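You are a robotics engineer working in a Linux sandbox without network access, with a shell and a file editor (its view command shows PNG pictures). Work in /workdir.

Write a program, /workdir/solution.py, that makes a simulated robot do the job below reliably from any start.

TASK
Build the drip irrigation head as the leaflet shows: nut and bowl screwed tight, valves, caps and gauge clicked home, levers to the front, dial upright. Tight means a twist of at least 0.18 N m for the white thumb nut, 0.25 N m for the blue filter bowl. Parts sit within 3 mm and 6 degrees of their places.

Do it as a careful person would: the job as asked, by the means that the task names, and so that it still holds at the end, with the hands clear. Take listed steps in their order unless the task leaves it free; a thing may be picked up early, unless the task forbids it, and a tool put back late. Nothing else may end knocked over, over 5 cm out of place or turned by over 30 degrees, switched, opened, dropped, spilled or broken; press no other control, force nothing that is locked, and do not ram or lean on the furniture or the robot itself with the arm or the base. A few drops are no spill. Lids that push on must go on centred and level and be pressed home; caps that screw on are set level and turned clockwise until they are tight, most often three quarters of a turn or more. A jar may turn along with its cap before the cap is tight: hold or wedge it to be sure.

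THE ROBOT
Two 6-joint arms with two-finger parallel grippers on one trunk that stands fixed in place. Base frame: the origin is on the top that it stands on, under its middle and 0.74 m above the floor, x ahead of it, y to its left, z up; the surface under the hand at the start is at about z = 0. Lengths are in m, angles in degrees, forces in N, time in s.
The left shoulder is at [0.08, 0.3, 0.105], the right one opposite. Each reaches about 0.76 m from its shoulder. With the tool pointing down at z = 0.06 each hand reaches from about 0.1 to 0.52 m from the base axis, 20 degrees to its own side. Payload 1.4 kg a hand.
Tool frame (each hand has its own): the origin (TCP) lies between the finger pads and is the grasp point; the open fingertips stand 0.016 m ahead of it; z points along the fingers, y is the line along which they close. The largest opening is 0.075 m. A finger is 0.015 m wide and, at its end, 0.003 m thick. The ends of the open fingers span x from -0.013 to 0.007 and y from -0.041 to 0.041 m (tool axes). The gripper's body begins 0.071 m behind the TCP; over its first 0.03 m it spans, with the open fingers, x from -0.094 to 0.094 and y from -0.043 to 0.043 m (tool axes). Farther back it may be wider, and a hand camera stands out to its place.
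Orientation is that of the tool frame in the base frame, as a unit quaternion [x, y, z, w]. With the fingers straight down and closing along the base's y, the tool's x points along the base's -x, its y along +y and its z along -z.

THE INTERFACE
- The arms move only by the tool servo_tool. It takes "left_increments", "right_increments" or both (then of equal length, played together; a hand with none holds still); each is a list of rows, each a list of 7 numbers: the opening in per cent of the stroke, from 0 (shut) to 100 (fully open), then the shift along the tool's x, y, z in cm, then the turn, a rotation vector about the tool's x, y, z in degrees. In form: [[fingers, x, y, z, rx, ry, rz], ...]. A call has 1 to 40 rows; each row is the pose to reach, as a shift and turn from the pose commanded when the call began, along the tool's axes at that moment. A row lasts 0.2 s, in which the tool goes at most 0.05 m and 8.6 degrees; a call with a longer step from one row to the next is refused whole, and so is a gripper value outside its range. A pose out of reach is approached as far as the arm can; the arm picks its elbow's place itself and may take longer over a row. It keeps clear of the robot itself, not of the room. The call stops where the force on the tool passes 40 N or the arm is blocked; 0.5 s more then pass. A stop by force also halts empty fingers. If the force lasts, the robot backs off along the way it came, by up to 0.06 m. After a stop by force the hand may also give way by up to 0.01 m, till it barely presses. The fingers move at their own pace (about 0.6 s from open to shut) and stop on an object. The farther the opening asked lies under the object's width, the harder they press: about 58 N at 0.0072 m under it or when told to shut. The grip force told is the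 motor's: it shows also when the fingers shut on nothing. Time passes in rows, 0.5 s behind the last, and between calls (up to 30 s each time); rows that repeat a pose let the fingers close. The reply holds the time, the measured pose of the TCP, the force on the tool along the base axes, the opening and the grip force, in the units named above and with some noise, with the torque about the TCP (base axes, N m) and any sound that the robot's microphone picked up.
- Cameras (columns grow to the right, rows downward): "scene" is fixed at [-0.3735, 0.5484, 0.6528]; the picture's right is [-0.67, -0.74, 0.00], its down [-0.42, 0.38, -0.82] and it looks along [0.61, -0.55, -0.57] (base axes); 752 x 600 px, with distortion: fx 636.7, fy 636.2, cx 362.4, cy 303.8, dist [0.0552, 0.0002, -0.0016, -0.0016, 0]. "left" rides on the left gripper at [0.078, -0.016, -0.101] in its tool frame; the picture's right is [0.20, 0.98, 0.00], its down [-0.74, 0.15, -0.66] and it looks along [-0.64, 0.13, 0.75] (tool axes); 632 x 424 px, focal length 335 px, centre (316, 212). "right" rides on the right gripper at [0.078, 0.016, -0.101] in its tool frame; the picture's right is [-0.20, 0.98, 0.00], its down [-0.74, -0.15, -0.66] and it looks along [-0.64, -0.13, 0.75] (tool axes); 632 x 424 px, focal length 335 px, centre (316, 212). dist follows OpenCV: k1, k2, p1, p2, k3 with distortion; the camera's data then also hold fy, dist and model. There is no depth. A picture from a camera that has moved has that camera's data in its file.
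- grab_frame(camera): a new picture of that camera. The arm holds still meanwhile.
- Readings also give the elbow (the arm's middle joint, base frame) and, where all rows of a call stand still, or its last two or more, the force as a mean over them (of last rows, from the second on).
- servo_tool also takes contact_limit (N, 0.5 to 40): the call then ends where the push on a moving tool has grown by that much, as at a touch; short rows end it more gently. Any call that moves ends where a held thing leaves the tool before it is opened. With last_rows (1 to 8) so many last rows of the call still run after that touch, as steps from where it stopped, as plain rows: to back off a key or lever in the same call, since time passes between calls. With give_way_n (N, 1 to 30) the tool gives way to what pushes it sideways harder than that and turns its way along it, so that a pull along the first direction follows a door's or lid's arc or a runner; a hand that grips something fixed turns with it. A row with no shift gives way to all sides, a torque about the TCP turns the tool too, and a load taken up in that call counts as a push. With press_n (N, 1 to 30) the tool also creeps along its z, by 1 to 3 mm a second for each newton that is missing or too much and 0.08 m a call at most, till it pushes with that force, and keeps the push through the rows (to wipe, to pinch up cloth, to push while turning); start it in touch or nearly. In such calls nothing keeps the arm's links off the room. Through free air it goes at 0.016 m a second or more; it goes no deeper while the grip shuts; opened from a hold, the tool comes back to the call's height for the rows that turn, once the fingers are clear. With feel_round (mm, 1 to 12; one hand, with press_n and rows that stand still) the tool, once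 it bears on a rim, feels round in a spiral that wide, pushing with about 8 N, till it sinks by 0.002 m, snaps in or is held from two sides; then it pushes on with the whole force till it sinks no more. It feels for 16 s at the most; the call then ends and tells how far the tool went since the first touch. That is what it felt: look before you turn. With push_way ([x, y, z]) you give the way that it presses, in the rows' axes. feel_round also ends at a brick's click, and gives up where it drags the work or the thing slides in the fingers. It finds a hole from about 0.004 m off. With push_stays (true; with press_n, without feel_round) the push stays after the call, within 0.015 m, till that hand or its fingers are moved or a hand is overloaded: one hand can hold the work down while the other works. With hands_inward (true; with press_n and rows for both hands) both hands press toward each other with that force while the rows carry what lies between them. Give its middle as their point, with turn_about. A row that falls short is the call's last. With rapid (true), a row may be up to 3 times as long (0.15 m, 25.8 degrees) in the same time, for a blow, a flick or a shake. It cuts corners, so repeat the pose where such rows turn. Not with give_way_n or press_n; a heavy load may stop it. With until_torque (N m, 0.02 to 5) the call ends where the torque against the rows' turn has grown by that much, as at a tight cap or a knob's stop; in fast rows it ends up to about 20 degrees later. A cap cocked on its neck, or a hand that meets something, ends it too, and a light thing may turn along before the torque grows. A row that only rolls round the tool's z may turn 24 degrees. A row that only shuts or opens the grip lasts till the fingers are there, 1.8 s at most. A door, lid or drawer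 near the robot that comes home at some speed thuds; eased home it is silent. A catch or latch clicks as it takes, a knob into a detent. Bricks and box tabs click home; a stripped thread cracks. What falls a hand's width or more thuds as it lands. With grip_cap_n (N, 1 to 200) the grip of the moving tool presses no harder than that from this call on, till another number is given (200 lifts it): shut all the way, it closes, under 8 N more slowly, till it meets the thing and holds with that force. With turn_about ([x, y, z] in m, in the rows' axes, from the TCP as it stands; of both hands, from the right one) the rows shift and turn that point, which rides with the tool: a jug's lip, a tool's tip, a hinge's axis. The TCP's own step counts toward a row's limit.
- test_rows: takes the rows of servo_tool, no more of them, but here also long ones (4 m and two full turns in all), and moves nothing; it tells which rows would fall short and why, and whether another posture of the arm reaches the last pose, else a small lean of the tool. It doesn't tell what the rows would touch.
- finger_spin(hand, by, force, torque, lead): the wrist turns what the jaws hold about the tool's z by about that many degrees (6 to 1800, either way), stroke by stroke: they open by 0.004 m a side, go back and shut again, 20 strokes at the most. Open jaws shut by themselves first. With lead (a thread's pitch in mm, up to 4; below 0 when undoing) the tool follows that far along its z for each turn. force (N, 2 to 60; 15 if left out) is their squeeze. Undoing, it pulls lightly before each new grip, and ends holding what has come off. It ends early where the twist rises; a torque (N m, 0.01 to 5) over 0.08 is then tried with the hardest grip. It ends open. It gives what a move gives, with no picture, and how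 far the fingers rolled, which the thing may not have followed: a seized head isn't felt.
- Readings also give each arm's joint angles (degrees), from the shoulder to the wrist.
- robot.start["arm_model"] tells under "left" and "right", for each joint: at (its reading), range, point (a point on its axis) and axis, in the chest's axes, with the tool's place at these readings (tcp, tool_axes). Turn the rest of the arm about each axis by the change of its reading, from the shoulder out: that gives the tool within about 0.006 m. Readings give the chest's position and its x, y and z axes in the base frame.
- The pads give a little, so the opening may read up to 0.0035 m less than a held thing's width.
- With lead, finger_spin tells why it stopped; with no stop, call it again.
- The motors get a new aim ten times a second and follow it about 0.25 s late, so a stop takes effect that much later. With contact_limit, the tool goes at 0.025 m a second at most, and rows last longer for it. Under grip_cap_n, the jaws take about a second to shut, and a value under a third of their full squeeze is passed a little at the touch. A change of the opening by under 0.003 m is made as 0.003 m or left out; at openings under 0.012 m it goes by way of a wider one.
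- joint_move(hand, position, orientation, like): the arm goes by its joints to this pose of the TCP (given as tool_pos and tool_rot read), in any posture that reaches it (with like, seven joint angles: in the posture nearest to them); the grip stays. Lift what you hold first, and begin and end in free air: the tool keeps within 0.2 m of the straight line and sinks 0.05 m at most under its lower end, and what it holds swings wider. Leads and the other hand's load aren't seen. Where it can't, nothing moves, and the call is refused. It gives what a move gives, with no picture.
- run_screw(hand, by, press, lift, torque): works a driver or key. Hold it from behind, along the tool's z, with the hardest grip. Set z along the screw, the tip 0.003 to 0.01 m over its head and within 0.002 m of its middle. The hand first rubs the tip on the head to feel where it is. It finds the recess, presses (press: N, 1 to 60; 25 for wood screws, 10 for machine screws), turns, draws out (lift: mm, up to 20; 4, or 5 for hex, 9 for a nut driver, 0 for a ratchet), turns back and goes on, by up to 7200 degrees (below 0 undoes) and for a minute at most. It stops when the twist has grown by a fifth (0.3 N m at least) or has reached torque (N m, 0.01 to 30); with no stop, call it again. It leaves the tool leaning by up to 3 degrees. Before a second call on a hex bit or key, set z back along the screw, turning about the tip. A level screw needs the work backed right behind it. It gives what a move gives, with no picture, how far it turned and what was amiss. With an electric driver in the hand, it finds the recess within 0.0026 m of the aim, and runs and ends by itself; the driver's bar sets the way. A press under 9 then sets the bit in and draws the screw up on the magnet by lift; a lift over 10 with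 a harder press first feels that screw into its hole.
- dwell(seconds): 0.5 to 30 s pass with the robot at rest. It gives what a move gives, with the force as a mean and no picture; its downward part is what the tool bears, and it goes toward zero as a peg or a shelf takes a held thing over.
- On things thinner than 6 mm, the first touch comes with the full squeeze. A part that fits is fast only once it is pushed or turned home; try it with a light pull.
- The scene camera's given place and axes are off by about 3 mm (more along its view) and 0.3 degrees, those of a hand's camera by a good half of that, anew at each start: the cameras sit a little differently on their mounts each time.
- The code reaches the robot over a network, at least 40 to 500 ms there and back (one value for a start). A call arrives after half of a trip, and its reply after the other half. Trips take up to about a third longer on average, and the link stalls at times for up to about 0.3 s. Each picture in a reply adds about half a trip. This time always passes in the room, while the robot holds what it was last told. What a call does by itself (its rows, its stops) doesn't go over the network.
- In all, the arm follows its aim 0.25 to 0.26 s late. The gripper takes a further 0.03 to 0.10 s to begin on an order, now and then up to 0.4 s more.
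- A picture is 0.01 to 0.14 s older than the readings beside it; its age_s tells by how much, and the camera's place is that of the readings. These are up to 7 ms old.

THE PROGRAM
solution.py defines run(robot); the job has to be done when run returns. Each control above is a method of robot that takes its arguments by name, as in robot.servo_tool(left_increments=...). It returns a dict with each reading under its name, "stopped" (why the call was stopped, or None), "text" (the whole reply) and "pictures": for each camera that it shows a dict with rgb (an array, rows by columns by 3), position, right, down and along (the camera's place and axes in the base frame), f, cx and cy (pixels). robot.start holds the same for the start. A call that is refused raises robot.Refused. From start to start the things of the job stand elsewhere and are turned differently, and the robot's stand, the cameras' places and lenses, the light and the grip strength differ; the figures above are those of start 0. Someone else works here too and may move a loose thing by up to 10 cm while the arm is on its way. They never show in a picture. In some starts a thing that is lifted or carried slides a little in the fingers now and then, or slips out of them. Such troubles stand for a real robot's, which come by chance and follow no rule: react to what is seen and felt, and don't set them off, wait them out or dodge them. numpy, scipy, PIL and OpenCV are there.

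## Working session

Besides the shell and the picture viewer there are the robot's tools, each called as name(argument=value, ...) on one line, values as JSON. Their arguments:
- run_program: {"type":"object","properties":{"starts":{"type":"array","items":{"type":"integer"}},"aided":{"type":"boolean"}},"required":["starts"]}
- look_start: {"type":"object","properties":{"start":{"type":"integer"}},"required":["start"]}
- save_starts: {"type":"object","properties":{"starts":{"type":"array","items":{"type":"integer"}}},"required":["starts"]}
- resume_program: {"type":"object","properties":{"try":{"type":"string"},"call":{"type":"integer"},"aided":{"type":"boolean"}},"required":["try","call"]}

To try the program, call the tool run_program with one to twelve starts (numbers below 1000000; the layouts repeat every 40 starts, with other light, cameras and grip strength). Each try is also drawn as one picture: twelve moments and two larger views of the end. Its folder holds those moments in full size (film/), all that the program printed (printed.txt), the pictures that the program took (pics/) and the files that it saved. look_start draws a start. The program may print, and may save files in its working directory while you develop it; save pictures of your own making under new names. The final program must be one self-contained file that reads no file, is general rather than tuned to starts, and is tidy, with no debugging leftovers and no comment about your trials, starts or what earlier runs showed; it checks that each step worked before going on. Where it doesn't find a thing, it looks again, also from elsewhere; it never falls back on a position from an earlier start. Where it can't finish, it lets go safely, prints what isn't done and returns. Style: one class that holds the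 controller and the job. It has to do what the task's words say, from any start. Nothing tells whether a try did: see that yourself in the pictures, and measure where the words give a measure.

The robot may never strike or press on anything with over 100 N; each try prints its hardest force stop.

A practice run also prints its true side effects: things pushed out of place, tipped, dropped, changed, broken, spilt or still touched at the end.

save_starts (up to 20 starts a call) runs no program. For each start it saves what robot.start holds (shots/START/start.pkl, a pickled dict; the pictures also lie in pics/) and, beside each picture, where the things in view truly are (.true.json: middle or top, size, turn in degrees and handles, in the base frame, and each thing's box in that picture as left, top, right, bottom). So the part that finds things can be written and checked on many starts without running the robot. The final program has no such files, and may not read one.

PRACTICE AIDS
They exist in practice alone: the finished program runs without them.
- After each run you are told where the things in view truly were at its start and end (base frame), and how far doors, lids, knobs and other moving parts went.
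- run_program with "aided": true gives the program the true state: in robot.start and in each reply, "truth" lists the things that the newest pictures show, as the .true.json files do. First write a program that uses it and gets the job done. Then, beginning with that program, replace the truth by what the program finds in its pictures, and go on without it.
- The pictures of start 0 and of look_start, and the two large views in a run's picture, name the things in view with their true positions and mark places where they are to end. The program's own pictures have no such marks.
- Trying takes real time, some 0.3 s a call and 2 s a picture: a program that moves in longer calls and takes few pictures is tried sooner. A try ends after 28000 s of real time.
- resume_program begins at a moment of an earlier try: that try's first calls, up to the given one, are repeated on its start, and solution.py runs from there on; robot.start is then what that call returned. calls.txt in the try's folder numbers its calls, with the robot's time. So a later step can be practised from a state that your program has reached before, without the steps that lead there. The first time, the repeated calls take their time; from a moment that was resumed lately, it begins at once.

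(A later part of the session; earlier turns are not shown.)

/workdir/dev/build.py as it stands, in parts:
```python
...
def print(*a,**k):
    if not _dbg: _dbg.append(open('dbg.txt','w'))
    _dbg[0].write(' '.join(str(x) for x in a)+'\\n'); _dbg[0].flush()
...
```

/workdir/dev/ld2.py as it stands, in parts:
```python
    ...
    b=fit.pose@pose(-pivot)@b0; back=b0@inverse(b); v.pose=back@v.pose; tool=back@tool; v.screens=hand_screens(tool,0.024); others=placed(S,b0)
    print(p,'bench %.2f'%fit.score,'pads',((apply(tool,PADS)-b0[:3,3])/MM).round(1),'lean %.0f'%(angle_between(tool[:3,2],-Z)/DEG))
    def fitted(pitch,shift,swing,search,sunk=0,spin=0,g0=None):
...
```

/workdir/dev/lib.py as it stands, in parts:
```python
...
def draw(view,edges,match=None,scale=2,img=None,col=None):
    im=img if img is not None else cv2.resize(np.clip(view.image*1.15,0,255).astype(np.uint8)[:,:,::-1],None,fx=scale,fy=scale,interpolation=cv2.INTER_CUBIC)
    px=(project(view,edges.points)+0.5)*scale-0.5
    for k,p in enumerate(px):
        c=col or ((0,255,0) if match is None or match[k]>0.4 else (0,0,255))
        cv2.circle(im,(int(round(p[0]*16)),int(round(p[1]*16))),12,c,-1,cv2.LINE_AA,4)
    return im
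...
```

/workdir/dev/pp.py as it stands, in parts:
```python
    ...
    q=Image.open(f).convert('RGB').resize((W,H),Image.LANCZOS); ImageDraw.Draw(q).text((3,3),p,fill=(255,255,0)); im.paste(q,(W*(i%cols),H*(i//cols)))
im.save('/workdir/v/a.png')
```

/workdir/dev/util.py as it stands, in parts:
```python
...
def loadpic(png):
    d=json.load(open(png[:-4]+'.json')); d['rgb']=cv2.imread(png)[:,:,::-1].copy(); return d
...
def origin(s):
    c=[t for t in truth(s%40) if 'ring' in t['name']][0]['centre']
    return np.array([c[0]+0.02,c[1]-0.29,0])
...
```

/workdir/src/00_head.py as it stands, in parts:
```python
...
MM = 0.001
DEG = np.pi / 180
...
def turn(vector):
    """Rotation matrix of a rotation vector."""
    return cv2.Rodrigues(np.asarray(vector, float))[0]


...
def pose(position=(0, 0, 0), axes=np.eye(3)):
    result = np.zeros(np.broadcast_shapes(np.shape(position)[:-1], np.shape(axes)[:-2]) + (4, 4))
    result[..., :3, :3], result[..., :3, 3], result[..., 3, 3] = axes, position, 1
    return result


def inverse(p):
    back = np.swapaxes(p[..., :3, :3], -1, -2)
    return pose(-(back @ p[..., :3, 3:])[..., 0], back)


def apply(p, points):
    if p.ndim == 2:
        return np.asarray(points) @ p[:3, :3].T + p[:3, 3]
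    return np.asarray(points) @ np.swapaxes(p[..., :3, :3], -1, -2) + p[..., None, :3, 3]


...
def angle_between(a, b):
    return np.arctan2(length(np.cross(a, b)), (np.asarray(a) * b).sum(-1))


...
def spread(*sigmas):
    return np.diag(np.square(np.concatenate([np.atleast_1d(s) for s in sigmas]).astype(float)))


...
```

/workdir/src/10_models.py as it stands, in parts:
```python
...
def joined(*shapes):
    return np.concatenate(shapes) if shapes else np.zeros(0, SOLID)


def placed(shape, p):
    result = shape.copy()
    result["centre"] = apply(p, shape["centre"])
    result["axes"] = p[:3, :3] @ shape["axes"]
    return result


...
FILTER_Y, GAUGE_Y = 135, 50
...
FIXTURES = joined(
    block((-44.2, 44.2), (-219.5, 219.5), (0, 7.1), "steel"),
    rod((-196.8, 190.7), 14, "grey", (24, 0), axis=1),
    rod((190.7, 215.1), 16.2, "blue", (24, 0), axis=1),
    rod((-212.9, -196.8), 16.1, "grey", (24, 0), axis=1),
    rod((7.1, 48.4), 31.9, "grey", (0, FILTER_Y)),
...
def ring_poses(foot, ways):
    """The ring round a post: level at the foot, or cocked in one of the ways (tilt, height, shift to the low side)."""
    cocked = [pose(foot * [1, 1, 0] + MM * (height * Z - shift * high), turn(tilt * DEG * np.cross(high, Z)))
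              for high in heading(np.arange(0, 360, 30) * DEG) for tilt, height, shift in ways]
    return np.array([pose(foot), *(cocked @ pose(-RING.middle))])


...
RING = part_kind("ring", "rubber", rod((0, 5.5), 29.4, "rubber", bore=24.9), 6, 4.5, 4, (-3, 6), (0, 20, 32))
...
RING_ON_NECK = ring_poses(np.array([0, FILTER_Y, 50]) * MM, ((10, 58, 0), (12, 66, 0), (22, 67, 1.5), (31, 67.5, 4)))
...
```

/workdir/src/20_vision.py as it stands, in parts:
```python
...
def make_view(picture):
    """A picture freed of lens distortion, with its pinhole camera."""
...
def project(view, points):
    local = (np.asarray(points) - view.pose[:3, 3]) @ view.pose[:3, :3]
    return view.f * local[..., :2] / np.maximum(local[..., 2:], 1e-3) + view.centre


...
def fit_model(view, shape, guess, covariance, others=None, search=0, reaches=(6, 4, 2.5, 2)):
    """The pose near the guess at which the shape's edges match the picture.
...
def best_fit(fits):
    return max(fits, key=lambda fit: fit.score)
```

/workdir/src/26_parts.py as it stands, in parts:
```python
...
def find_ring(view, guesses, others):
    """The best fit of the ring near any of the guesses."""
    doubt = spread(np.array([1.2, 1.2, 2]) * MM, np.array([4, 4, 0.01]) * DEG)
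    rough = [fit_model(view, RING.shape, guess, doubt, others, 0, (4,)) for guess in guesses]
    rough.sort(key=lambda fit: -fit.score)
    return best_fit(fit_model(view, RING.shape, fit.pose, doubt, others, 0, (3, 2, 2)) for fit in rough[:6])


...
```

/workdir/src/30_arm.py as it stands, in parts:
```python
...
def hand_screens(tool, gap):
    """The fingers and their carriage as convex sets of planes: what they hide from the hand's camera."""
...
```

```bash
cd /workdir && sed -n '/^def ring_poses/,/^$/p' src/10_models.py; cat > dev/rg.py <<'E'
"""rg.py RUN_startS pic..: the ring's pose on the neck, from pictures of a final run"""
from lib import *
run=sys.argv[1]; s=int(run.split('start')[1]); b0=pose(origin(s%40)); ims=[]
seeds=ring_poses(np.array([0,FILTER_Y,50])*MM,((10,58,0),(12,66,0),(22,67,1.5),(31,67.5,4),(31,67.5,9),(25,68,12),(38,66,9),(3,73,6),(3,73,11)))
for p in sys.argv[2:]:
    f=glob.glob(f'/workdir/runs/{run}/pics/{int(p):03d}_*.png')[0]; v=make_view(loadpic(f)); side=1 if 'left' in f else -1
    mount=pose([0.078,-0.016*side,-0.101],Rotation.from_matrix(np.array([[0.2*side,0.98,0],[-0.74,0.15*side,-0.66],[-0.64,0.13*side,0.75]]).T).as_matrix())
    tool=v.pose@inverse(mount); v.screens=hand_screens(tool,0.05); pivot=v.pose[:3,3]+0.15*v.pose[:3,2]
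    shape=placed(FIXTURES,pose(-pivot)@b0); doubt=spread([0.012]*3,[3*DEG]*3)
    fit=best_fit(fit_model(v,shape,pose(pivot,turn(r*DEG*v.pose[:3,2])),doubt,joined(),66,(10,6,4,2.5,2)) for r in (0,-3.5,3.5))
    b=fit.pose@pose(-pivot)@b0; back=b0@inverse(b); v.pose=back@v.pose; tool=back@tool; v.screens=hand_screens(tool,0.05); others=placed(FIXTURES,b0)
    out=''
    for S in (RING_ON_NECK,seeds):
        F=find_ring(v,list(b0@S),others); c=(apply(F.pose,RING.middle)-b0[:3,3])/MM-[0,FILTER_Y,0]
        out+=' | %.2f c %s tilt %.0f high %.0f'%(F.score,c.round(1),np.arccos(F.pose[2,2])/DEG,np.arctan2(-F.pose[1,2],-F.pose[0,2])/DEG)
    print(p,'bench %.2f'%fit.score,'y-axis %.0f lean %.0f'%(np.arctan2(tool[1,1],tool[0,1])/DEG,angle_between(tool[:3,2],-Z)/DEG),out)
    im=draw(v,F.edges,F.match,3); c=(project(v,(b0[:3,3]+[0,FILTER_Y*MM,0.07])[None])[0]*3).astype(int)
    im=np.pad(im,((320,320),(320,320),(0,0)))[c[1]+140:c[1]+500,c[0]+140:c[0]+500]
    im=np.clip(im.astype(float)*1.4,0,255).astype(np.uint8); cv2.putText(im,p,(5,20),0,0.7,(0,255,255),2); ims.append(im)
while len(ims)%4: ims.append(0*ims[0])
cv2.imwrite('/workdir/v/a.png',np.vstack([np.hstack(ims[k:k+4]) for k in range(0,len(ims),4)]))
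E
cd dev && OMP_NUM_THREADS=1 python3 rg.py 047_start367 66 77 88 99 109 120 130 153 248 283 426 570
```

```text
def ring_poses(foot, ways):
    """The ring round a post: level at the foot, or cocked in one of the ways (tilt, height, shift to the low side)."""
    cocked = [pose(foot * [1, 1, 0] + MM * (height * Z - shift * high), turn(tilt * DEG * np.cross(high, Z)))
              for high in heading(np.arange(0, 360, 30) * DEG) for tilt, height, shift in ways]
    return np.array([pose(foot), *(cocked @ pose(-RING.middle))])

66 bench 0.65 y-axis 75 lean 10  | 0.81 c [-5.6 -4.2 67.7] tilt 31 high 34 | 0.81 c [-5.6 -4.2 67.7] tilt 31 high 34
77 bench 0.65 y-axis 120 lean 10  | 0.80 c [-5.8 -4.5 68.5] tilt 26 high 33 | 0.80 c [-6.3 -4.7 69.3] tilt 26 high 36
88 bench 0.59 y-axis 135 lean 9  | 0.81 c [-5.2 -5.1 69.1] tilt 32 high 49 | 0.82 c [-5.3 -5.2 69.4] tilt 34 high 51
99 bench 0.61 y-axis 135 lean 10  | 0.78 c [-5.6 -6.9 67. ] tilt 32 high 30 | 0.79 c [-5.9 -7.  67.2] tilt 41 high 28
109 bench 0.67 y-axis 105 lean 10  | 0.74 c [-5.1 -8.  66.5] tilt 33 high 55 | 0.75 c [-6.  -8.1 67.8] tilt 34 high 56
120 bench 0.64 y-axis 120 lean 10  | 0.67 c [-5.  -7.1 65.7] tilt 31 high 41 | 0.72 c [-6.2 -8.1 67.7] tilt 33 high 52
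130 bench 0.66 y-axis 105 lean 10  | 0.29 c [-0.7 -2.2 65.8] tilt 12 high -66 | 0.75 c [-6.7 -9.5 68.2] tilt 35 high 60
153 bench 0.56 y-axis 149 lean 10  | 0.26 c [-0.  -0.6 62. ] tilt 23 high -69 | 0.76 c [ -5.4 -14.   70.4] tilt 24 high 70
248 bench 0.24 y-axis 17 lean 19  | 0.14 c [ 3.6  4.  67.1] tilt 32 high -150 | 0.66 c [-10.5 -11.2  78.3] tilt 33 high 61
283 bench 0.63 y-axis 180 lean 10  | 0.69 c [ -2.1 -10.6  66.7] tilt 34 high 94 | 0.72 c [ -2.3 -11.3  67.7] tilt 36 high 72
426 bench 0.33 y-axis 4 lean 14  | 0.33 c [ 0.4 -6.6 61.6] tilt 33 high 94 | 0.72 c [  0.6 -10.5  70.5] tilt 14 high 88
570 bench 0.57 y-axis 165 lean 10  | 0.36 c [ 2.7 -2.2 64.2] tilt 2 high 28 | 0.75 c [  0.5 -12.2  68.1] tilt 34 high 93
```

View /workdir/v/a.png

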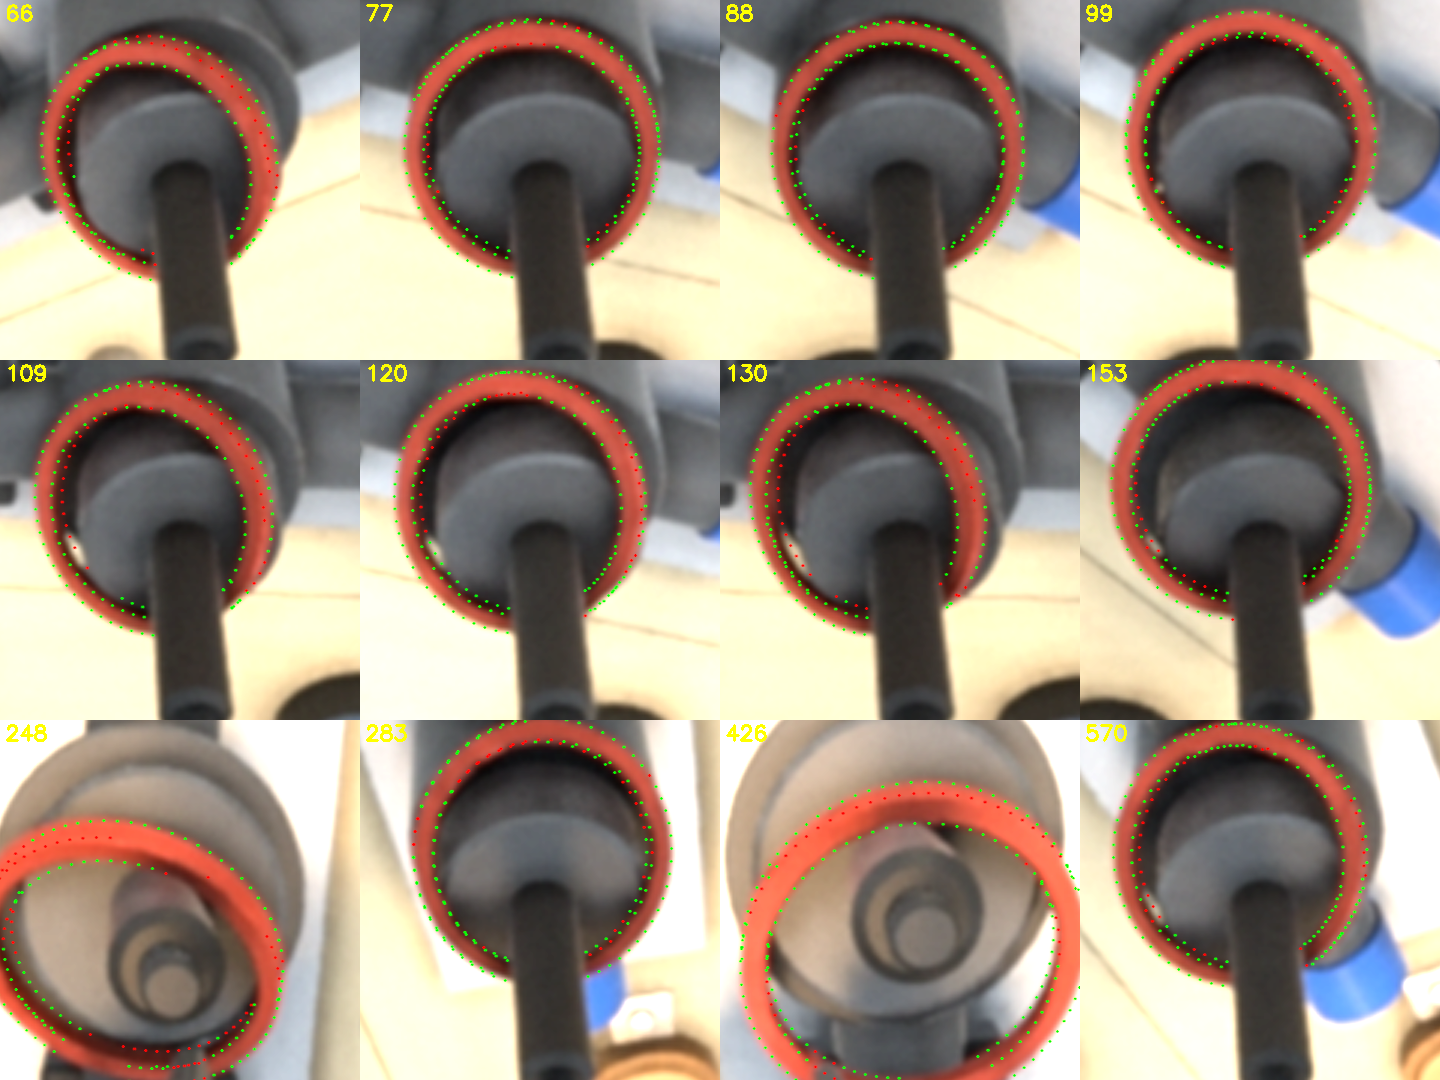

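```bash
cd /workdir && cat > dev/rings.py <<'E'
import re,glob,sys,numpy as np
pats=sys.argv[1:] or ['03[0-46]','04[2-9]']
for f in sorted(sum([glob.glob('/workdir/runs/%s_start*/dbg.txt'%p) for p in pats],[])):
    out=''
    for l in open(f):
        if l.startswith('== pack'): break
        m=re.match(r'  ring ([\d.]+) ([\d.]+) n \d+ tilt (\d+) high (\S+) z (\S+) \| T d=\[(.*?)\] yaw \S+ tilt (\d+)',l)
        if m:
            d=np.array(m[6].split(),float); out+=' (%s s%.0f z%.0f t%s)'%(m[2][1:],np.hypot(*d[:2]),d[2],m[7])
        elif l.startswith('  ring pressed'): out+=' S' if 'True' in l else ' F'
        elif l.startswith('Trouble'): out+=' !'
    print(f.split('/')[3].replace('_start',':'),out)
E
python3 dev/rings.py | awk '{n=gsub(/ S/," S"); c[n]++; if (n>=2 || $0 ~ /s[6-9] / || $0 ~ /!/) print} END {for (k in c) print k, c[k]}'; python3 dev/rings.py | grep -o "^[0-9:]*  ([^)]*)" | grep -o "s[0-9]* z-*[0-9]* t[0-9]*" | awk '{print $1, ($3+0, substr($3,2)+0>19?"steep":"flat")}' 2>/dev/null | sort | uniq -c;  python3 dev/rings.py | tail -12
```

```text
030:90  (.81 s7 z15 t32) S (.82 s6 z17 t22) S (.83 s4 z16 t26) S (.82 s3 z15 t27) S (.79 s2 z15 t23) S (.63 s1 z-0 t0)
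030:97  (.86 s4 z15 t30) S (.81 s2 z15 t25) S (.67 s0 z-0 t0)
032:122  (.89 s3 z15 t29) S (.87 s2 z15 t22) S (.84 s1 z14 t15) F (.72 s1 z-0 t0)
033:162  (.88 s6 z15 t32) S (.83 s5 z17 t19) S (.86 s4 z16 t20) S (.87 s3 z15 t24) S (.88 s0 z12 t10) F (.73 s1 z-0 t0)
033:175  (.77 s7 z15 t32) S (.82 s5 z16 t27) S (.83 s4 z16 t23) S (.80 s2 z15 t23) S (.73 s1 z-0 t0)
033:198  (.83 s6 z15 t32) S (.86 s4 z15 t32) S (.82 s1 z15 t15) F (.88 s1 z14 t15) F (.84 s1 z14 t15) F (.89 s1 z14 t15) F (.86 s1 z14 t15) F (.86 s1 z14 t16) F (.84 s1 z14 t16) F (.81 s0 z-0 t0)
033:215  (.83 s7 z15 t32) S (.85 s5 z17 t19) S (.85 s4 z15 t30) S (.83 s2 z15 t21) S (.75 s0 z-0 t0)
033:222  (.80 s6 z15 t32) S (.84 s5 z17 t19) S (.83 s2 z15 t23) S (.83 s0 z14 t14) F (.70 s0 z-0 t0)
034:246  (.82 s4 z15 t30) S (.84 s3 z15 t25) S (.71 s0 z-0 t0)
034:256  (.81 s1 z13 t18) S (.83 s0 z13 t16) S (.74 s1 z-0 t0)
042:298  (.84 s4 z15 t33) S (.85 s2 z15 t27) S (.85 s0 z11 t12) F (.63 s1 z-0 t0)
042:337  (.85 s6 z15 t32) S (.80 s5 z15 t32) S (.85 s4 z16 t23) S (.82 s1 z15 t21) S (.84 s0 z14 t13) F (.78 s1 z-0 t0)
043:335  (.83 s3 z14 t30) S (.81 s1 z13 t16) S (.80 s0 z11 t14) F (.75 s1 z-0 t0)
044:215  (.82 s4 z15 t30) S (.82 s1 z15 t17) S (.82 s1 z15 t15) F (.82 s0 z14 t13) F (.75 s0 z-0 t0)
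044:335  (.79 s5 z15 t32) S (.84 s2 z15 t26) S (.83 s1 z14 t13) F (.72 s0 z-0 t0)
044:337  (.84 s6 z15 t32) S (.83 s6 z16 t23) S (.85 s4 z15 t28) S (.85 s2 z15 t21) S (.82 s1 z15 t14) F (.73 s0 z-0 t0)
044:490  (.84 s3 z14 t30) S (.81 s2 z15 t24) S (.71 s1 z-0 t0)
0 15
1 38
2 10
3 1
4 5
5 1
043:335  (.83 s3 z14 t30) S (.81 s1 z13 t16) S (.80 s0 z11 t14) F (.75 s1 z-0 t0)
043:337  (.84 s2 z14 t21) S (.86 s1 z14 t16) F (.77 s0 z-0 t0)
043:482  (.84 s2 z16 t23) S (.69 s0 z-0 t0)
043:484  (.83 s1 z14 t20) S (.79 s0 z12 t13) F (.61 s1 z-0 t0)
044:215  (.82 s4 z15 t30) S (.82 s1 z15 t17) S (.82 s1 z15 t15) F (.82 s0 z14 t13) F (.75 s0 z-0 t0)
044:238  (.88 s4 z14 t28) S (.74 s1 z-0 t0)
044:335  (.79 s5 z15 t32) S (.84 s2 z15 t26) S (.83 s1 z14 t13) F (.72 s0 z-0 t0)
044:337  (.84 s6 z15 t32) S (.83 s6 z16 t23) S (.85 s4 z15 t28) S (.85 s2 z15 t21) S (.82 s1 z15 t14) F (.73 s0 z-0 t0)
044:490  (.84 s3 z14 t30) S (.81 s2 z15 t24) S (.71 s1 z-0 t0)
044:499  (.81 s3 z14 t30) S (.72 s1 z-0 t0)
044:504  (.86 s2 z15 t22) S (.79 s0 z-0 t0)
044:507  (.85 s4 z15 t28) S (.71 s0 z-0 t0)
```

```bash
cd /workdir && for r in 044_start337 033_start215 033_start162 030_start90 044_start490 043_start482; do echo $r; sed -n '/^== ring/,/^== pack/p' runs/$r/dbg.txt | grep -v "^    \|^==" | head -9 | cut -c1-170 | grep -v "seen\|plan"; done; cat dev/e13.py; sed -n 1,60p dev/x_dev.py; grep -n "^TIPS\|^PADS" src/*.py
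```

```text
044_start337
  at grasp [-2.13 -0.91  0.18 -0.25  0.84 -0.55] 3.8
  load 0.74 3.6 [ 0.97 -0.66  0.86 -0.17 -3.04  0.26] slid 0.75 [ 0.86 -0.71  1.08 -0.02 -3.27  0.02] | T d=[-1.  0.  1.] yaw -79 tilt 2 z 154
  to final [264.92 162.72  68.  ] lean 4
  down [-0.34  0.33  1.35 -0.11 -0.54 -0.42] 5.6 | T d=[-1.  1.  2.] yaw -79 tilt 2 z 69
  ring 0.35 0.84 n 154 tilt 32 high -55 z 65.6 | T d=[-4.  5. 15.] yaw -79 tilt 32 z 45
  ring pressed left True [ 3.23 -4.16  7.91  0.09  0.3   0.02] [-2.8  3.5  3.5] | T d=[-4.  5. 22.] yaw -76 tilt 0 z 72
  ring 0.49 0.83 n 173 tilt 27 high -62 z 66.9 | T d=[-3.  5. 16.] yaw -78 tilt 23 z 51
033_start215
  at grasp [-0.33 -0.57 -0.61 -0.5   0.28  0.1 ] 2.2
  load 0.72 1.8 [-0.83  0.58  0.37 -0.12 -1.26  0.09] slid 0.72 [-0.99  0.74  0.7  -0.3  -1.47 -0.01] | T d=[ 0. -0.  0.] yaw 165 tilt 4 z 153
  to final [271.94 362.37  68.  ] lean 2
  down [-2.16  1.18  3.05 -0.37 -0.58  0.83] 7.7 | T d=[-2.  2.  4.] yaw 166 tilt 1 z 71
  down [-2.51  0.23  2.01 -0.   -0.22  0.38] 8.2 | T d=[-2.  1.  3.] yaw 166 tilt 2 z 70
  ring 0.41 0.83 n 181 tilt 31 high 2 z 65.4 | T d=[-7. -1. 15.] yaw 163 tilt 32 z 45
  ring pressed left True [ 5.44  0.9   7.37 -0.16  0.19 -0.17] [-3.2 -0.1  4.1] | T d=[-6. -1. 22.] yaw 167 tilt 0 z 72
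033_start162
  at grasp [-2.65  0.66  0.92  0.89  0.6  -0.61] 7.8999999999999995
  load 0.76 3.4 [ 0.43 -0.09  1.46 -0.34 -3.16  0.15] slid 0.77 [ 0.27 -0.16  1.74 -0.01 -3.53  0.01] | T d=[0. 0. 1.] yaw -80 tilt 2 z 150
  to final [268.3   68.48  68.  ] lean 4
  down [-1.78  1.46  0.98  0.03 -0.16  0.02] 2.0 | T d=[-1.  2.  3.] yaw -80 tilt 1 z 70
  ring 0.33 0.88 n 151 tilt 32 high -61 z 65.4 | T d=[-3.  5. 15.] yaw -83 tilt 32 z 46
  ring pressed left True [ 3.63 -4.47  8.31  0.44  0.61 -0.09] [-2.7  5.   2. ] | T d=[-3.  5. 22.] yaw -79 tilt 0 z 72
  ring 0.45 0.83 n 173 tilt 22 high -60 z 66.8 | T d=[-3.  4. 17.] yaw -81 tilt 19 z 54
030_start90
  at grasp [-0.91  0.33  0.57  0.17 -0.35  0.57] 2.8
  load 0.68 2.6 [ 0.04 -0.09  1.72  0.28 -1.69 -0.06] slid 0.68 [-0.21  0.02  2.19 -0.08 -2.13 -0.  ] | T d=[0. 0. 1.] yaw -119 tilt 1 z 151
  to final [267.61 -33.7   68.  ] lean 1
  down [-1.23 -0.75  1.   -0.33  0.28 -0.05] 5.0 | T d=[-1. -1.  3.] yaw -120 tilt 1 z 70
  ring 0.08 0.81 n 155 tilt 32 high 57 z 65.0 | T d=[-3. -6. 15.] yaw -122 tilt 32 z 50
  ring pressed right True [ 1.74  4.24  8.35 -0.41  0.19  0.02] [-4.4 -5.8  0.9] | T d=[-4. -6. 22.] yaw -122 tilt 0 z 72
  ring 0.41 0.82 n 173 tilt 23 high 53 z 66.8 | T d=[-3. -5. 17.] yaw -123 tilt 22 z 56
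044_start490
  at grasp [-0.99  0.65 -0.21  0.14  0.01 -0.24] 3.8000000000000003
  load 0.71 3.6 [ 1.53 -1.22  0.8  -0.14 -1.45  0.32] slid 0.71 [ 1.51 -1.24  0.88 -0.08 -1.54  0.03] | T d=[ 0. -0.  1.] yaw -48 tilt 8 z 155
  to final [269.03 -38.89  68.  ] lean 2
  down [-1.52 -0.3   1.62  0.    0.01  0.17] 3.6 | T d=[-2. -0.  3.] yaw -48 tilt 0 z 71
  ring 0.37 0.84 n 157 tilt 30 high -44 z 65.2 | T d=[-2.  2. 14.] yaw -45 tilt 30 z 50
  ring pressed right True [ 1.89 -2.46  7.44  1.17  0.77  0.04] [-4.2 -1.6  2.6] | T d=[-3.  2. 22.] yaw -45 tilt 1 z 71
  ring 0.42 0.81 n 157 tilt 26 high -43 z 65.8 | T d=[-2.  1. 15.] yaw -45 tilt 24 z 52
043_start482
  at grasp [-0.71 -0.16  0.17  0.1   0.79  0.3 ] 4.6
  load 0.69 1.9 [-0.59  0.33  0.84  0.13 -1.62  0.05] slid 0.68 [-0.78  0.53  1.25 -0.08 -1.77  0.  ] | T d=[-0.  1.  0.] yaw -165 tilt 2 z 155
  to final [268.86  70.52  68.  ] lean 2
  down [-1.25  2.19  1.98 -0.25  0.33  0.18] 4.0 | T d=[-0.  2.  4.] yaw -166 tilt 1 z 71
  ring 0.41 0.84 n 172 tilt 27 high -68 z 65.4 | T d=[-1.  2. 16.] yaw -167 tilt 23 z 52
  ring pressed left True [ 5.05 -8.95  0.81 -0.05  0.38  0.38] [-1.7  5.4 -1.1] | T d=[-0. -0. -0.] yaw -167 tilt 0 z 50
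  ring 0.67 0.69 n 104 tilt 3 high -121 z 53.1 | T d=[-0. -0. -0.] yaw -167 tilt 0 z 50
def go(robot):
    import time; t0=time.process_time(); w0=time.time()
    A=Assembler(robot)
    class Out(Exception): pass
    read=A.read
    def capped(reply):
        if reply.get('t',0)>CAP_T: raise Out()
        return read(reply)
    A.read=capped
    try:
        A.prepare(); print('prepared',clock(A),[p.kind.name for p in A.parts])
        for seat in A.seats:
            print('==',seat.kind.name,'t %.0f cpu %.0f wall %.0f'%(clock(A),time.process_time()-t0,time.time()-w0))
            t1=clock(A); A.failed,A.places_used,A.last_seen,A.fallen=[],[],None,None
            if not A.persist(lambda:A.advance(seat),lambda:seat.done or clock(A)-t1>(900 if seat.thread else 700),16) or not seat.done:
                print('GAVE UP',seat.kind.name); A.clear_away()
                if seat.kind in (NUT,BOWL) or A.busy.load is not None: break
                seat.done=True
            robot.save()
        print('== end t %.0f cpu %.0f wall %.0f'%(clock(A),time.process_time()-t0,time.time()-w0))
        A.clear_away()
    except Out: print('OUT OF TIME')
    except Exception:
        import traceback; print('CRASH',traceback.format_exc())
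CAP_T=3200
KIND_OF={'ring':RING,'pack':PACK,'nut':NUT,'cap':CAP,'bowl':BOWL,'gauge':GAUGE,'head':HEAD}
def kind_of(t):
    w=t['name'].split(); return VALVES[w[0]] if w[-1]=='valve' else KIND_OF.get(w[-1])
def true_origin(A):
    c=[t for t in A.robot.start['truth'] if 'ring' in t['name']]
    if c: return np.array([c[0]['centre'][0]+0.02,c[0]['centre'][1]-0.29,0])
    if not hasattr(A,'origin0'):
        c=[t for t in (A.truth or []) if 'ring' in t['name']]
        if not c: return A.bench[:3,3]
        A.origin0=np.array([c[0]['centre'][0]+0.02,c[0]['centre'][1]-0.29,0])
    return A.origin0
def versus(A,kind,p):
    if not A.truth or not A.robot.start.get('truth'): return ''
    c=[t for t in A.truth if kind_of(t) is kind]
    if not c: return '| -'
    mid=apply(pose(true_origin(A))@inverse(A.bench)@p,kind.middle+[-0.008*kind.lever,0,0])
    t=min(c,key=lambda t:length(mid-t['centre']))
    return '| T d=%s yaw %.0f tilt %.0f z %.0f'%(((t['centre']-mid)/MM).round(0),t['yaw'],t['tilt'],t['foot_top_z'][0]/MM)
def clock(A): return [r['t'] for n,k,r in A.robot.log if 't' in r][-1]
src/30_arm.py:16:PADS = np.array([0, 0, 8]) * MM
src/30_arm.py:17:TIPS = np.array([0, 0, 13.3]) * MM
```

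```bash
cd /workdir && sed -n '/^def hand_balls/,/^def [a-z_]*(/p;/^def hand_screens/,/^def [a-z_]*(/p' src/30_arm.py src/2*.py | head -60; cat dev/x_starts.py | head -20; cat dev/build.py; sed -n '/^def make_place/,/^$/p' src/*.py
```

```text
def hand_balls(gap, side):
    """Balls (x, y, z and radius, in the tool frame) that cover the fingers, the gripper and its camera."""
    finger = [(x, y, z, r) for z, y, r, xs in ((12.5, 1.5, 1.5, (-5, 0, 5.5)), (5, 2, 2.5, (-10, -3, 4.5)),
                                              (-4, 3, 3.5, (-17, -7, 3.5)), (-18, 4.5, 5, (-31, -14, 2)),
                                              (-34, 7.5, 8, (-46, -31, -16, -1)), (-52, 11, 11.5, (-64, -44, -24, -4)))
              for x in xs]
    balls = [(x, sign * (y + gap / 2 / MM), z, r) for x, y, z, r in finger for sign in (-1, 1)]
    balls += [(x, y, -82, 16) for x in (-79, -47, -14) for y in (-28, 0, 28)]
    balls += [(-95, y, -68, 10) for y in (-36, -12, 12, 36)]
    balls += [(-44, 0, z, 36) for z in (-110, -140)]
    balls += [(80, -16 * side, -104, 21), (48, -11 * side, -108, 12), (20, -6 * side, -108, 12)]
    return np.array(balls) * MM


def link_balls(points):
def hand_screens(tool, gap):
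    """The fingers and their carriage as convex sets of planes: what they hide from the hand's camera."""
    levels = ((17.5, (-8, 9), 4.5), (-12, (-31, 9), 9), (-55, (-62, 9), 26), (-72, (-62, 9), 28))
    screens = [hull_planes([(x, y, z) for x in (-95, 8) for y in (-75, 75) for z in (-61, -92)])]
    for sign in (-1, 1):
        for section in (levels[:2], levels[1:]):
            screens.append(hull_planes([(x, sign * (gap / 2 / MM + y), z)
                                        for z, xs, thick in section for x in xs for y in (-1.5, thick)]))
    return [planes @ inverse(tool) for planes in screens]


def load_balls(kind, grasp):
LAYOUTS={0: [(0.14, 0.098), (0.636, 0.175), (0.492, 0.23), (0.207, 0.432), (0.459, 0.331), (0.422, 0.072), (0.16, -0.259), (0.162, -0.18), (0.212, -0.243), (0.272, -0.29)], 1: [(0.385, 0.188), (0.502, 0.094), (0.095, 0.136), (0.366, 0.356), (0.253, 0.481), (0.489, 0.284), (0.345, 0.03), (0.192, -0.127), (0.265, -0.359), (0.241, -0.245)], 2: [(0.574, 0.279), (0.371, 0.162), (0.409, 0.278), (0.045, 0.158), (0.33, 0.261), (0.48, 0.16), (0.193, -0.357), (0.15, -0.436), (0.163, -0.239), (0.329, -0.452)], 3: [(0.47, -0.167), (0.382, 0.425), (0.407, 0.116), (0.322, 0.313), (0.273, 0.414), (0.444, 0.249), (0.453, 0.005), (0.24, -0.359), (0.166, -0.398), (0.291, -0.327)], 4: [(0.127, 0.158), (0.165, 0.0), (0.48, -0.088), (0.081, 0.006), (0.329, 0.253), (0.51, 0.308), (0.154, -0.358), (0.253, -0.457), (0.301, -0.335), (0.331, -0.393)], 5: [(0.611, 0.083), (0.117, 0.055), (0.392, 0.099), (0.472, 0.388), (0.248, 0.448), (0.407, 0.269), (0.357, 0.03), (0.245, -0.288), (0.299, -0.306), (0.342, -0.399)], 6: [(0.377, 0.014), (0.154, 0.129), (0.338, 0.163), (0.348, 0.265), (0.466, 0.156), (0.365, -0.125), (0.174, -0.309), (0.117, -0.461), (0.295, -0.428),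 (0.216, -0.467)], 7: [(0.509, -0.421), (0.486, -0.221), (0.141, -0.195), (0.138, -0.024), (0.338, 0.046), (0.416, -0.053), (0.392, -0.216), (0.113, -0.552), (0.177, -0.597), (0.178, -0.455)], 8: [(0.466, -0.183), (0.497, 0.245), (0.577, 0.145), (0.165, 0.12), (0.354, 0.262), (0.389, 0.159), (0.27, -0.331), (0.167, -0.43), (0.324, -0.331), (0.258, -0.44)], 9: [(0.354, 0.228), (0.183, -0.096), (0.51, 0.162), (0.352, 0.129), (0.459, 0.024), (0.364, -0.014), (0.126, -0.442), (0.205, -0.469), (0.188, -0.361), (0.26, -0.536)], 10: [(0.434, -0.035), (0.124, 0.1), (0.502, -0.005), (0.241, 0.3), (0.242, 0.223), (0.476, 0.143), (0.356, -0.068), (0.24, -0.43), (0.154, -0.422), (0.187, -0.337)], 11: [(0.479, 0.066), (0.388, 0.281), (0.433, 0.399), (0.397, 0.198), (0.47, 0.23), (0.162, -0.234), (0.176, -0.385), (0.186, -0.286), (0.304, -0.288)], 12: [(0.178, 0.114), (0.47, 0.217), (0.165, 0.245), (0.168, 0.371), (0.366, 0.445), (0.368, 0.211), (0.156, -0.137), (0.166, -0.216), (0.25, -0.18), (0.303, -0.148)], 13: [(0.435, 0.453), (0.055, 0.438), (0.493, 0.305), (0.344, 0.599), (0.282, 0.474), (0.347, 0.366), (0.323, 0.218), (0.142, -0.082), (0.064, -0.063), (0.128, 0.008), (0.168, -0.16)], 14: [(0.548, 0.045), (0.518, 0.121), (0.412, -0.12), (0.47, -0.307), (0.402, 0.099), (0.41, 0.003), (0.134, -0.509), (0.14, -0.592), (0.342, -0.553), (0.331, -0.642)], 15: [(0.489, 0.688), (0.162, 0.281), (0.388, 0.349), (0.128, 0.423), (0.31, 0.64), (0.416, 0.541), (0.345, 0.284), (0.134, -0.017), (0.179, -0.108), (0.198, -0.028)], 16: [(0.126, 0.142), (0.222, 0.7), (0.432, 0.501), (0.399, 0.672), (0.309, 0.607), (0.346, 0.511), (0.387, 0.295), (0.119, -0.053), (0.238, -0.097), (0.296, -0.042)], 17: [(0.121, 0.212), (0.337, 0.469), (0.177, 0.032), (0.226, 0.461), (0.382, 0.353), (0.465, 0.207), (0.428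, 0.099), (0.252, -0.22), (0.295, -0.369), (0.229, -0.281)], 18: [(0.458, 0.072), (0.652, 0.432), (0.061, 0.466), (0.525, 0.431), (0.355, 0.51), (0.443, 0.415), (0.357, 0.292), (0.126, -0.06), (0.237, -0.072), (0.325, -0.027)], 19: [(0.573, 0.539), (0.436, 0.336), (0.325, 0.636), (0.426, 0.47), (0.359, 0.287), (0.099, 0.021), (0.214, -0.094), (0.331, -0.045), (0.251, -0.036)], 20: [(0.485, 0.52), (0.035, 0.446), (0.066, 0.61), (0.209, 0.703), (0.35, 0.445), (0.352, 0.355), (0.057, 0.15), (0.105, -0.027), (0.29, -0.007), (0.171, 0.024)], 21: [(0.476, 0.129), (0.154, 0.015), (0.397, 0.292), (0.385, 0.481), (0.56, 0.166), (0.442, 0.046), (0.147, -0.162), (0.17, -0.254), (0.301, -0.278), (0.224, -0.24)], 22: [(0.592, 0.232), (0.476, 0.399), (0.24, 0.417), (0.309, 0.445), (0.399, 0.249), (0.152, -0.28), (0.227, -0.349), (0.269, -0.247), (0.288, -0.298)], 23: [(0.448, 0.084), (0.127, 0.11), (0.602, 0.207), (0.534, 0.411), (0.428, 0.339), (0.392, 0.214), (0.158, -0.245), (0.283, -0.344), (0.216, -0.255), (0.271, -0.252)], 24: [(0.48, 0.055), (0.473, 0.153), (0.589, 0.427), (0.331, 0.484), (0.404, 0.461), (0.458, 0.34), (0.354, 0.201), (0.123, -0.096), (0.179, -0.181), (0.316, -0.132)], 25: [(0.157, -0.076), (0.363, 0.155), (0.139, 0.207), (0.35, 0.348), (0.539, 0.139), (0.356, -0.056), (0.162, -0.255), (0.19, -0.433), (0.311, -0.332), (0.305, -0.382)], 26: [(0.151, 0.074), (0.163, -0.088), (0.326, 0.13), (0.42, -0.172), (0.327, 0.057), (0.483, -0.038), (0.372, -0.229), (0.103, -0.429), (0.114, -0.613), (0.186, -0.457)], 27: [(0.498, -0.054), (0.346, 0.505), (0.197, 0.429), (0.583, 0.396), (0.342, 0.372), (0.451, 0.306), (0.402, 0.175), (0.166, -0.14), (0.112, -0.184), (0.226, -0.315)], 28: [(0.163, -0.012), (0.473, -0.058), (0.368, 0.148), (0.28, 0.323), (0.516, 0.199), (0.143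, -0.333), (0.156, -0.416), (0.336, -0.344), (0.252, -0.35)], 29: [(0.448, 0.09), (0.317, 0.333), (0.371, 0.176), (0.387, 0.013), (0.194, 0.352), (0.485, 0.219), (0.395, -0.054), (0.214, -0.356), (0.176, -0.438), (0.306, -0.351)], 30: [(0.487, 0.461), (0.055, 0.147), (0.45, 0.333), (0.326, 0.672), (0.343, 0.462), (0.306, 0.311), (0.129, -0.015), (0.169, -0.171), (0.218, -0.117), (0.175, -0.096)], 31: [(0.128, 0.04), (0.099, 0.115), (0.396, 0.065), (0.412, 0.143), (0.348, 0.274), (0.46, 0.247), (0.364, -0.048), (0.184, -0.277), (0.229, -0.387), (0.311, -0.339)], 32: [(0.387, -0.079), (0.119, 0.166), (0.433, 0.271), (0.517, -0.046), (0.406, 0.054), (0.36, -0.158), (0.196, -0.456), (0.252, -0.475), (0.169, -0.314), (0.311, -0.479)], 33: [(0.378, 0.475), (0.526, 0.341), (0.326, 0.574), (0.398, 0.229), (0.158, 0.5), (0.377, 0.342), (0.338, 0.117), (0.174, -0.214), (0.087, -0.162), (0.248, -0.193)], 34: [(0.289, 0.217), (0.095, 0.099), (0.145, -0.013), (0.388, 0.131), (0.223, 0.249), (0.516, 0.162), (0.424, -0.097), (0.151, -0.436), (0.228, -0.431), (0.284, -0.432)], 35: [(0.474, -0.214), (0.231, 0.32), (0.164, 0.172), (0.492, -0.09), (0.45, 0.153), (0.439, 0.002), (0.164, -0.379), (0.252, -0.402), (0.296, -0.351), (0.389, -0.467)], 36: [(0.416, 0.18), (0.474, 0.087), (0.357, 0.397), (0.387, 0.299), (0.222, 0.403), (0.5, 0.306), (0.4, 0.112), (0.168, -0.327), (0.169, -0.253), (0.221, -0.308), (0.32, -0.395)], 37: [(0.483, -0.034), (0.574, 0.284), (0.086, 0.091), (0.359, 0.181), (0.342, 0.271), (0.505, 0.134), (0.352, 0.105), (0.183, -0.299), (0.172, -0.411), (0.24, -0.37)], 38: [(0.456, 0.0), (0.112, 0.114), (0.259, 0.338), (0.335, 0.434), (0.358, 0.25), (0.46, 0.139), (0.357, 0.048), (0.148, -0.284), (0.189, -0.376), (0.221, -0.329), (0.172, -0.434)], 39: [(0.194, 0.446), (0.092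, 0.067), (0.452, 0.136), (0.177, 0.273), (0.29, 0.428), (0.441, 0.36), (0.384, 0.098), (0.187, -0.212), (0.253, -0.268), (0.303, -0.243), (0.239, -0.321)]}
def start_no(robot):
    P=np.array([t['centre'][:2] for t in robot.start['truth']])
    return max(LAYOUTS,key=lambda n:sum(np.abs(P-p).max(1).min()<0.003 for p in LAYOUTS[n]))
"""python3 dev/build.py [extra.py ...] -> dev build with logger;  python3 dev/build.py final -> clean build"""
import sys,glob
parts=[open(f).read() for f in sorted(glob.glob('/workdir/src/[0-8]*.py'))]
if sys.argv[1:]==['final']:
    s=''.join(parts)+open('/workdir/src/90_run.py').read()
    s=''.join(l for l in s.splitlines(True) if not l.rstrip().endswith('# dev'))
else:
    s=''.join(parts)+'\n\n'+open('/workdir/dev/logger.py').read()+'\n'+''.join(open(f).read() for f in sys.argv[1:])+'''
_dbg=[]
def print(*a,**k):
    if not _dbg: _dbg.append(open('dbg.txt','w'))
    _dbg[0].write(' '.join(str(x) for x in a)+'\\n'); _dbg[0].flush()
def run(robot):
    np.set_printoptions(precision=2,suppress=True,linewidth=200)
    robot=Logged(robot)
    try: go(robot)
    finally: robot.save()
'''
compile(s,'solution.py','exec')
open('/workdir/solution.py','w').write(s)
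def make_place(kind, p, rims=(), final=False, pushed=False, drop=0.0):
    """Where a part can rest, with the heights of the rims that it passes on the way and the turns it may not have."""
    fits = np.array([lowest_point(placed(kind.shape, p @ pose(axes=about(2, spin)))) > -0.002 for spin in SPINS])
    if final and kind.turns:
        fits = np.arange(len(SPINS)) % (len(SPINS) // kind.turns) == 0
    return SimpleNamespace(kind=kind, pose=shifted(p, drop * Z), rims=list(rims), final=final, pushed=pushed,
                           barred=np.where(fits, 0.5 * drop / MM, np.inf),
                           rise=max([0.02] + [rim + 0.008 - p[2, 3] for rim in rims]))
```

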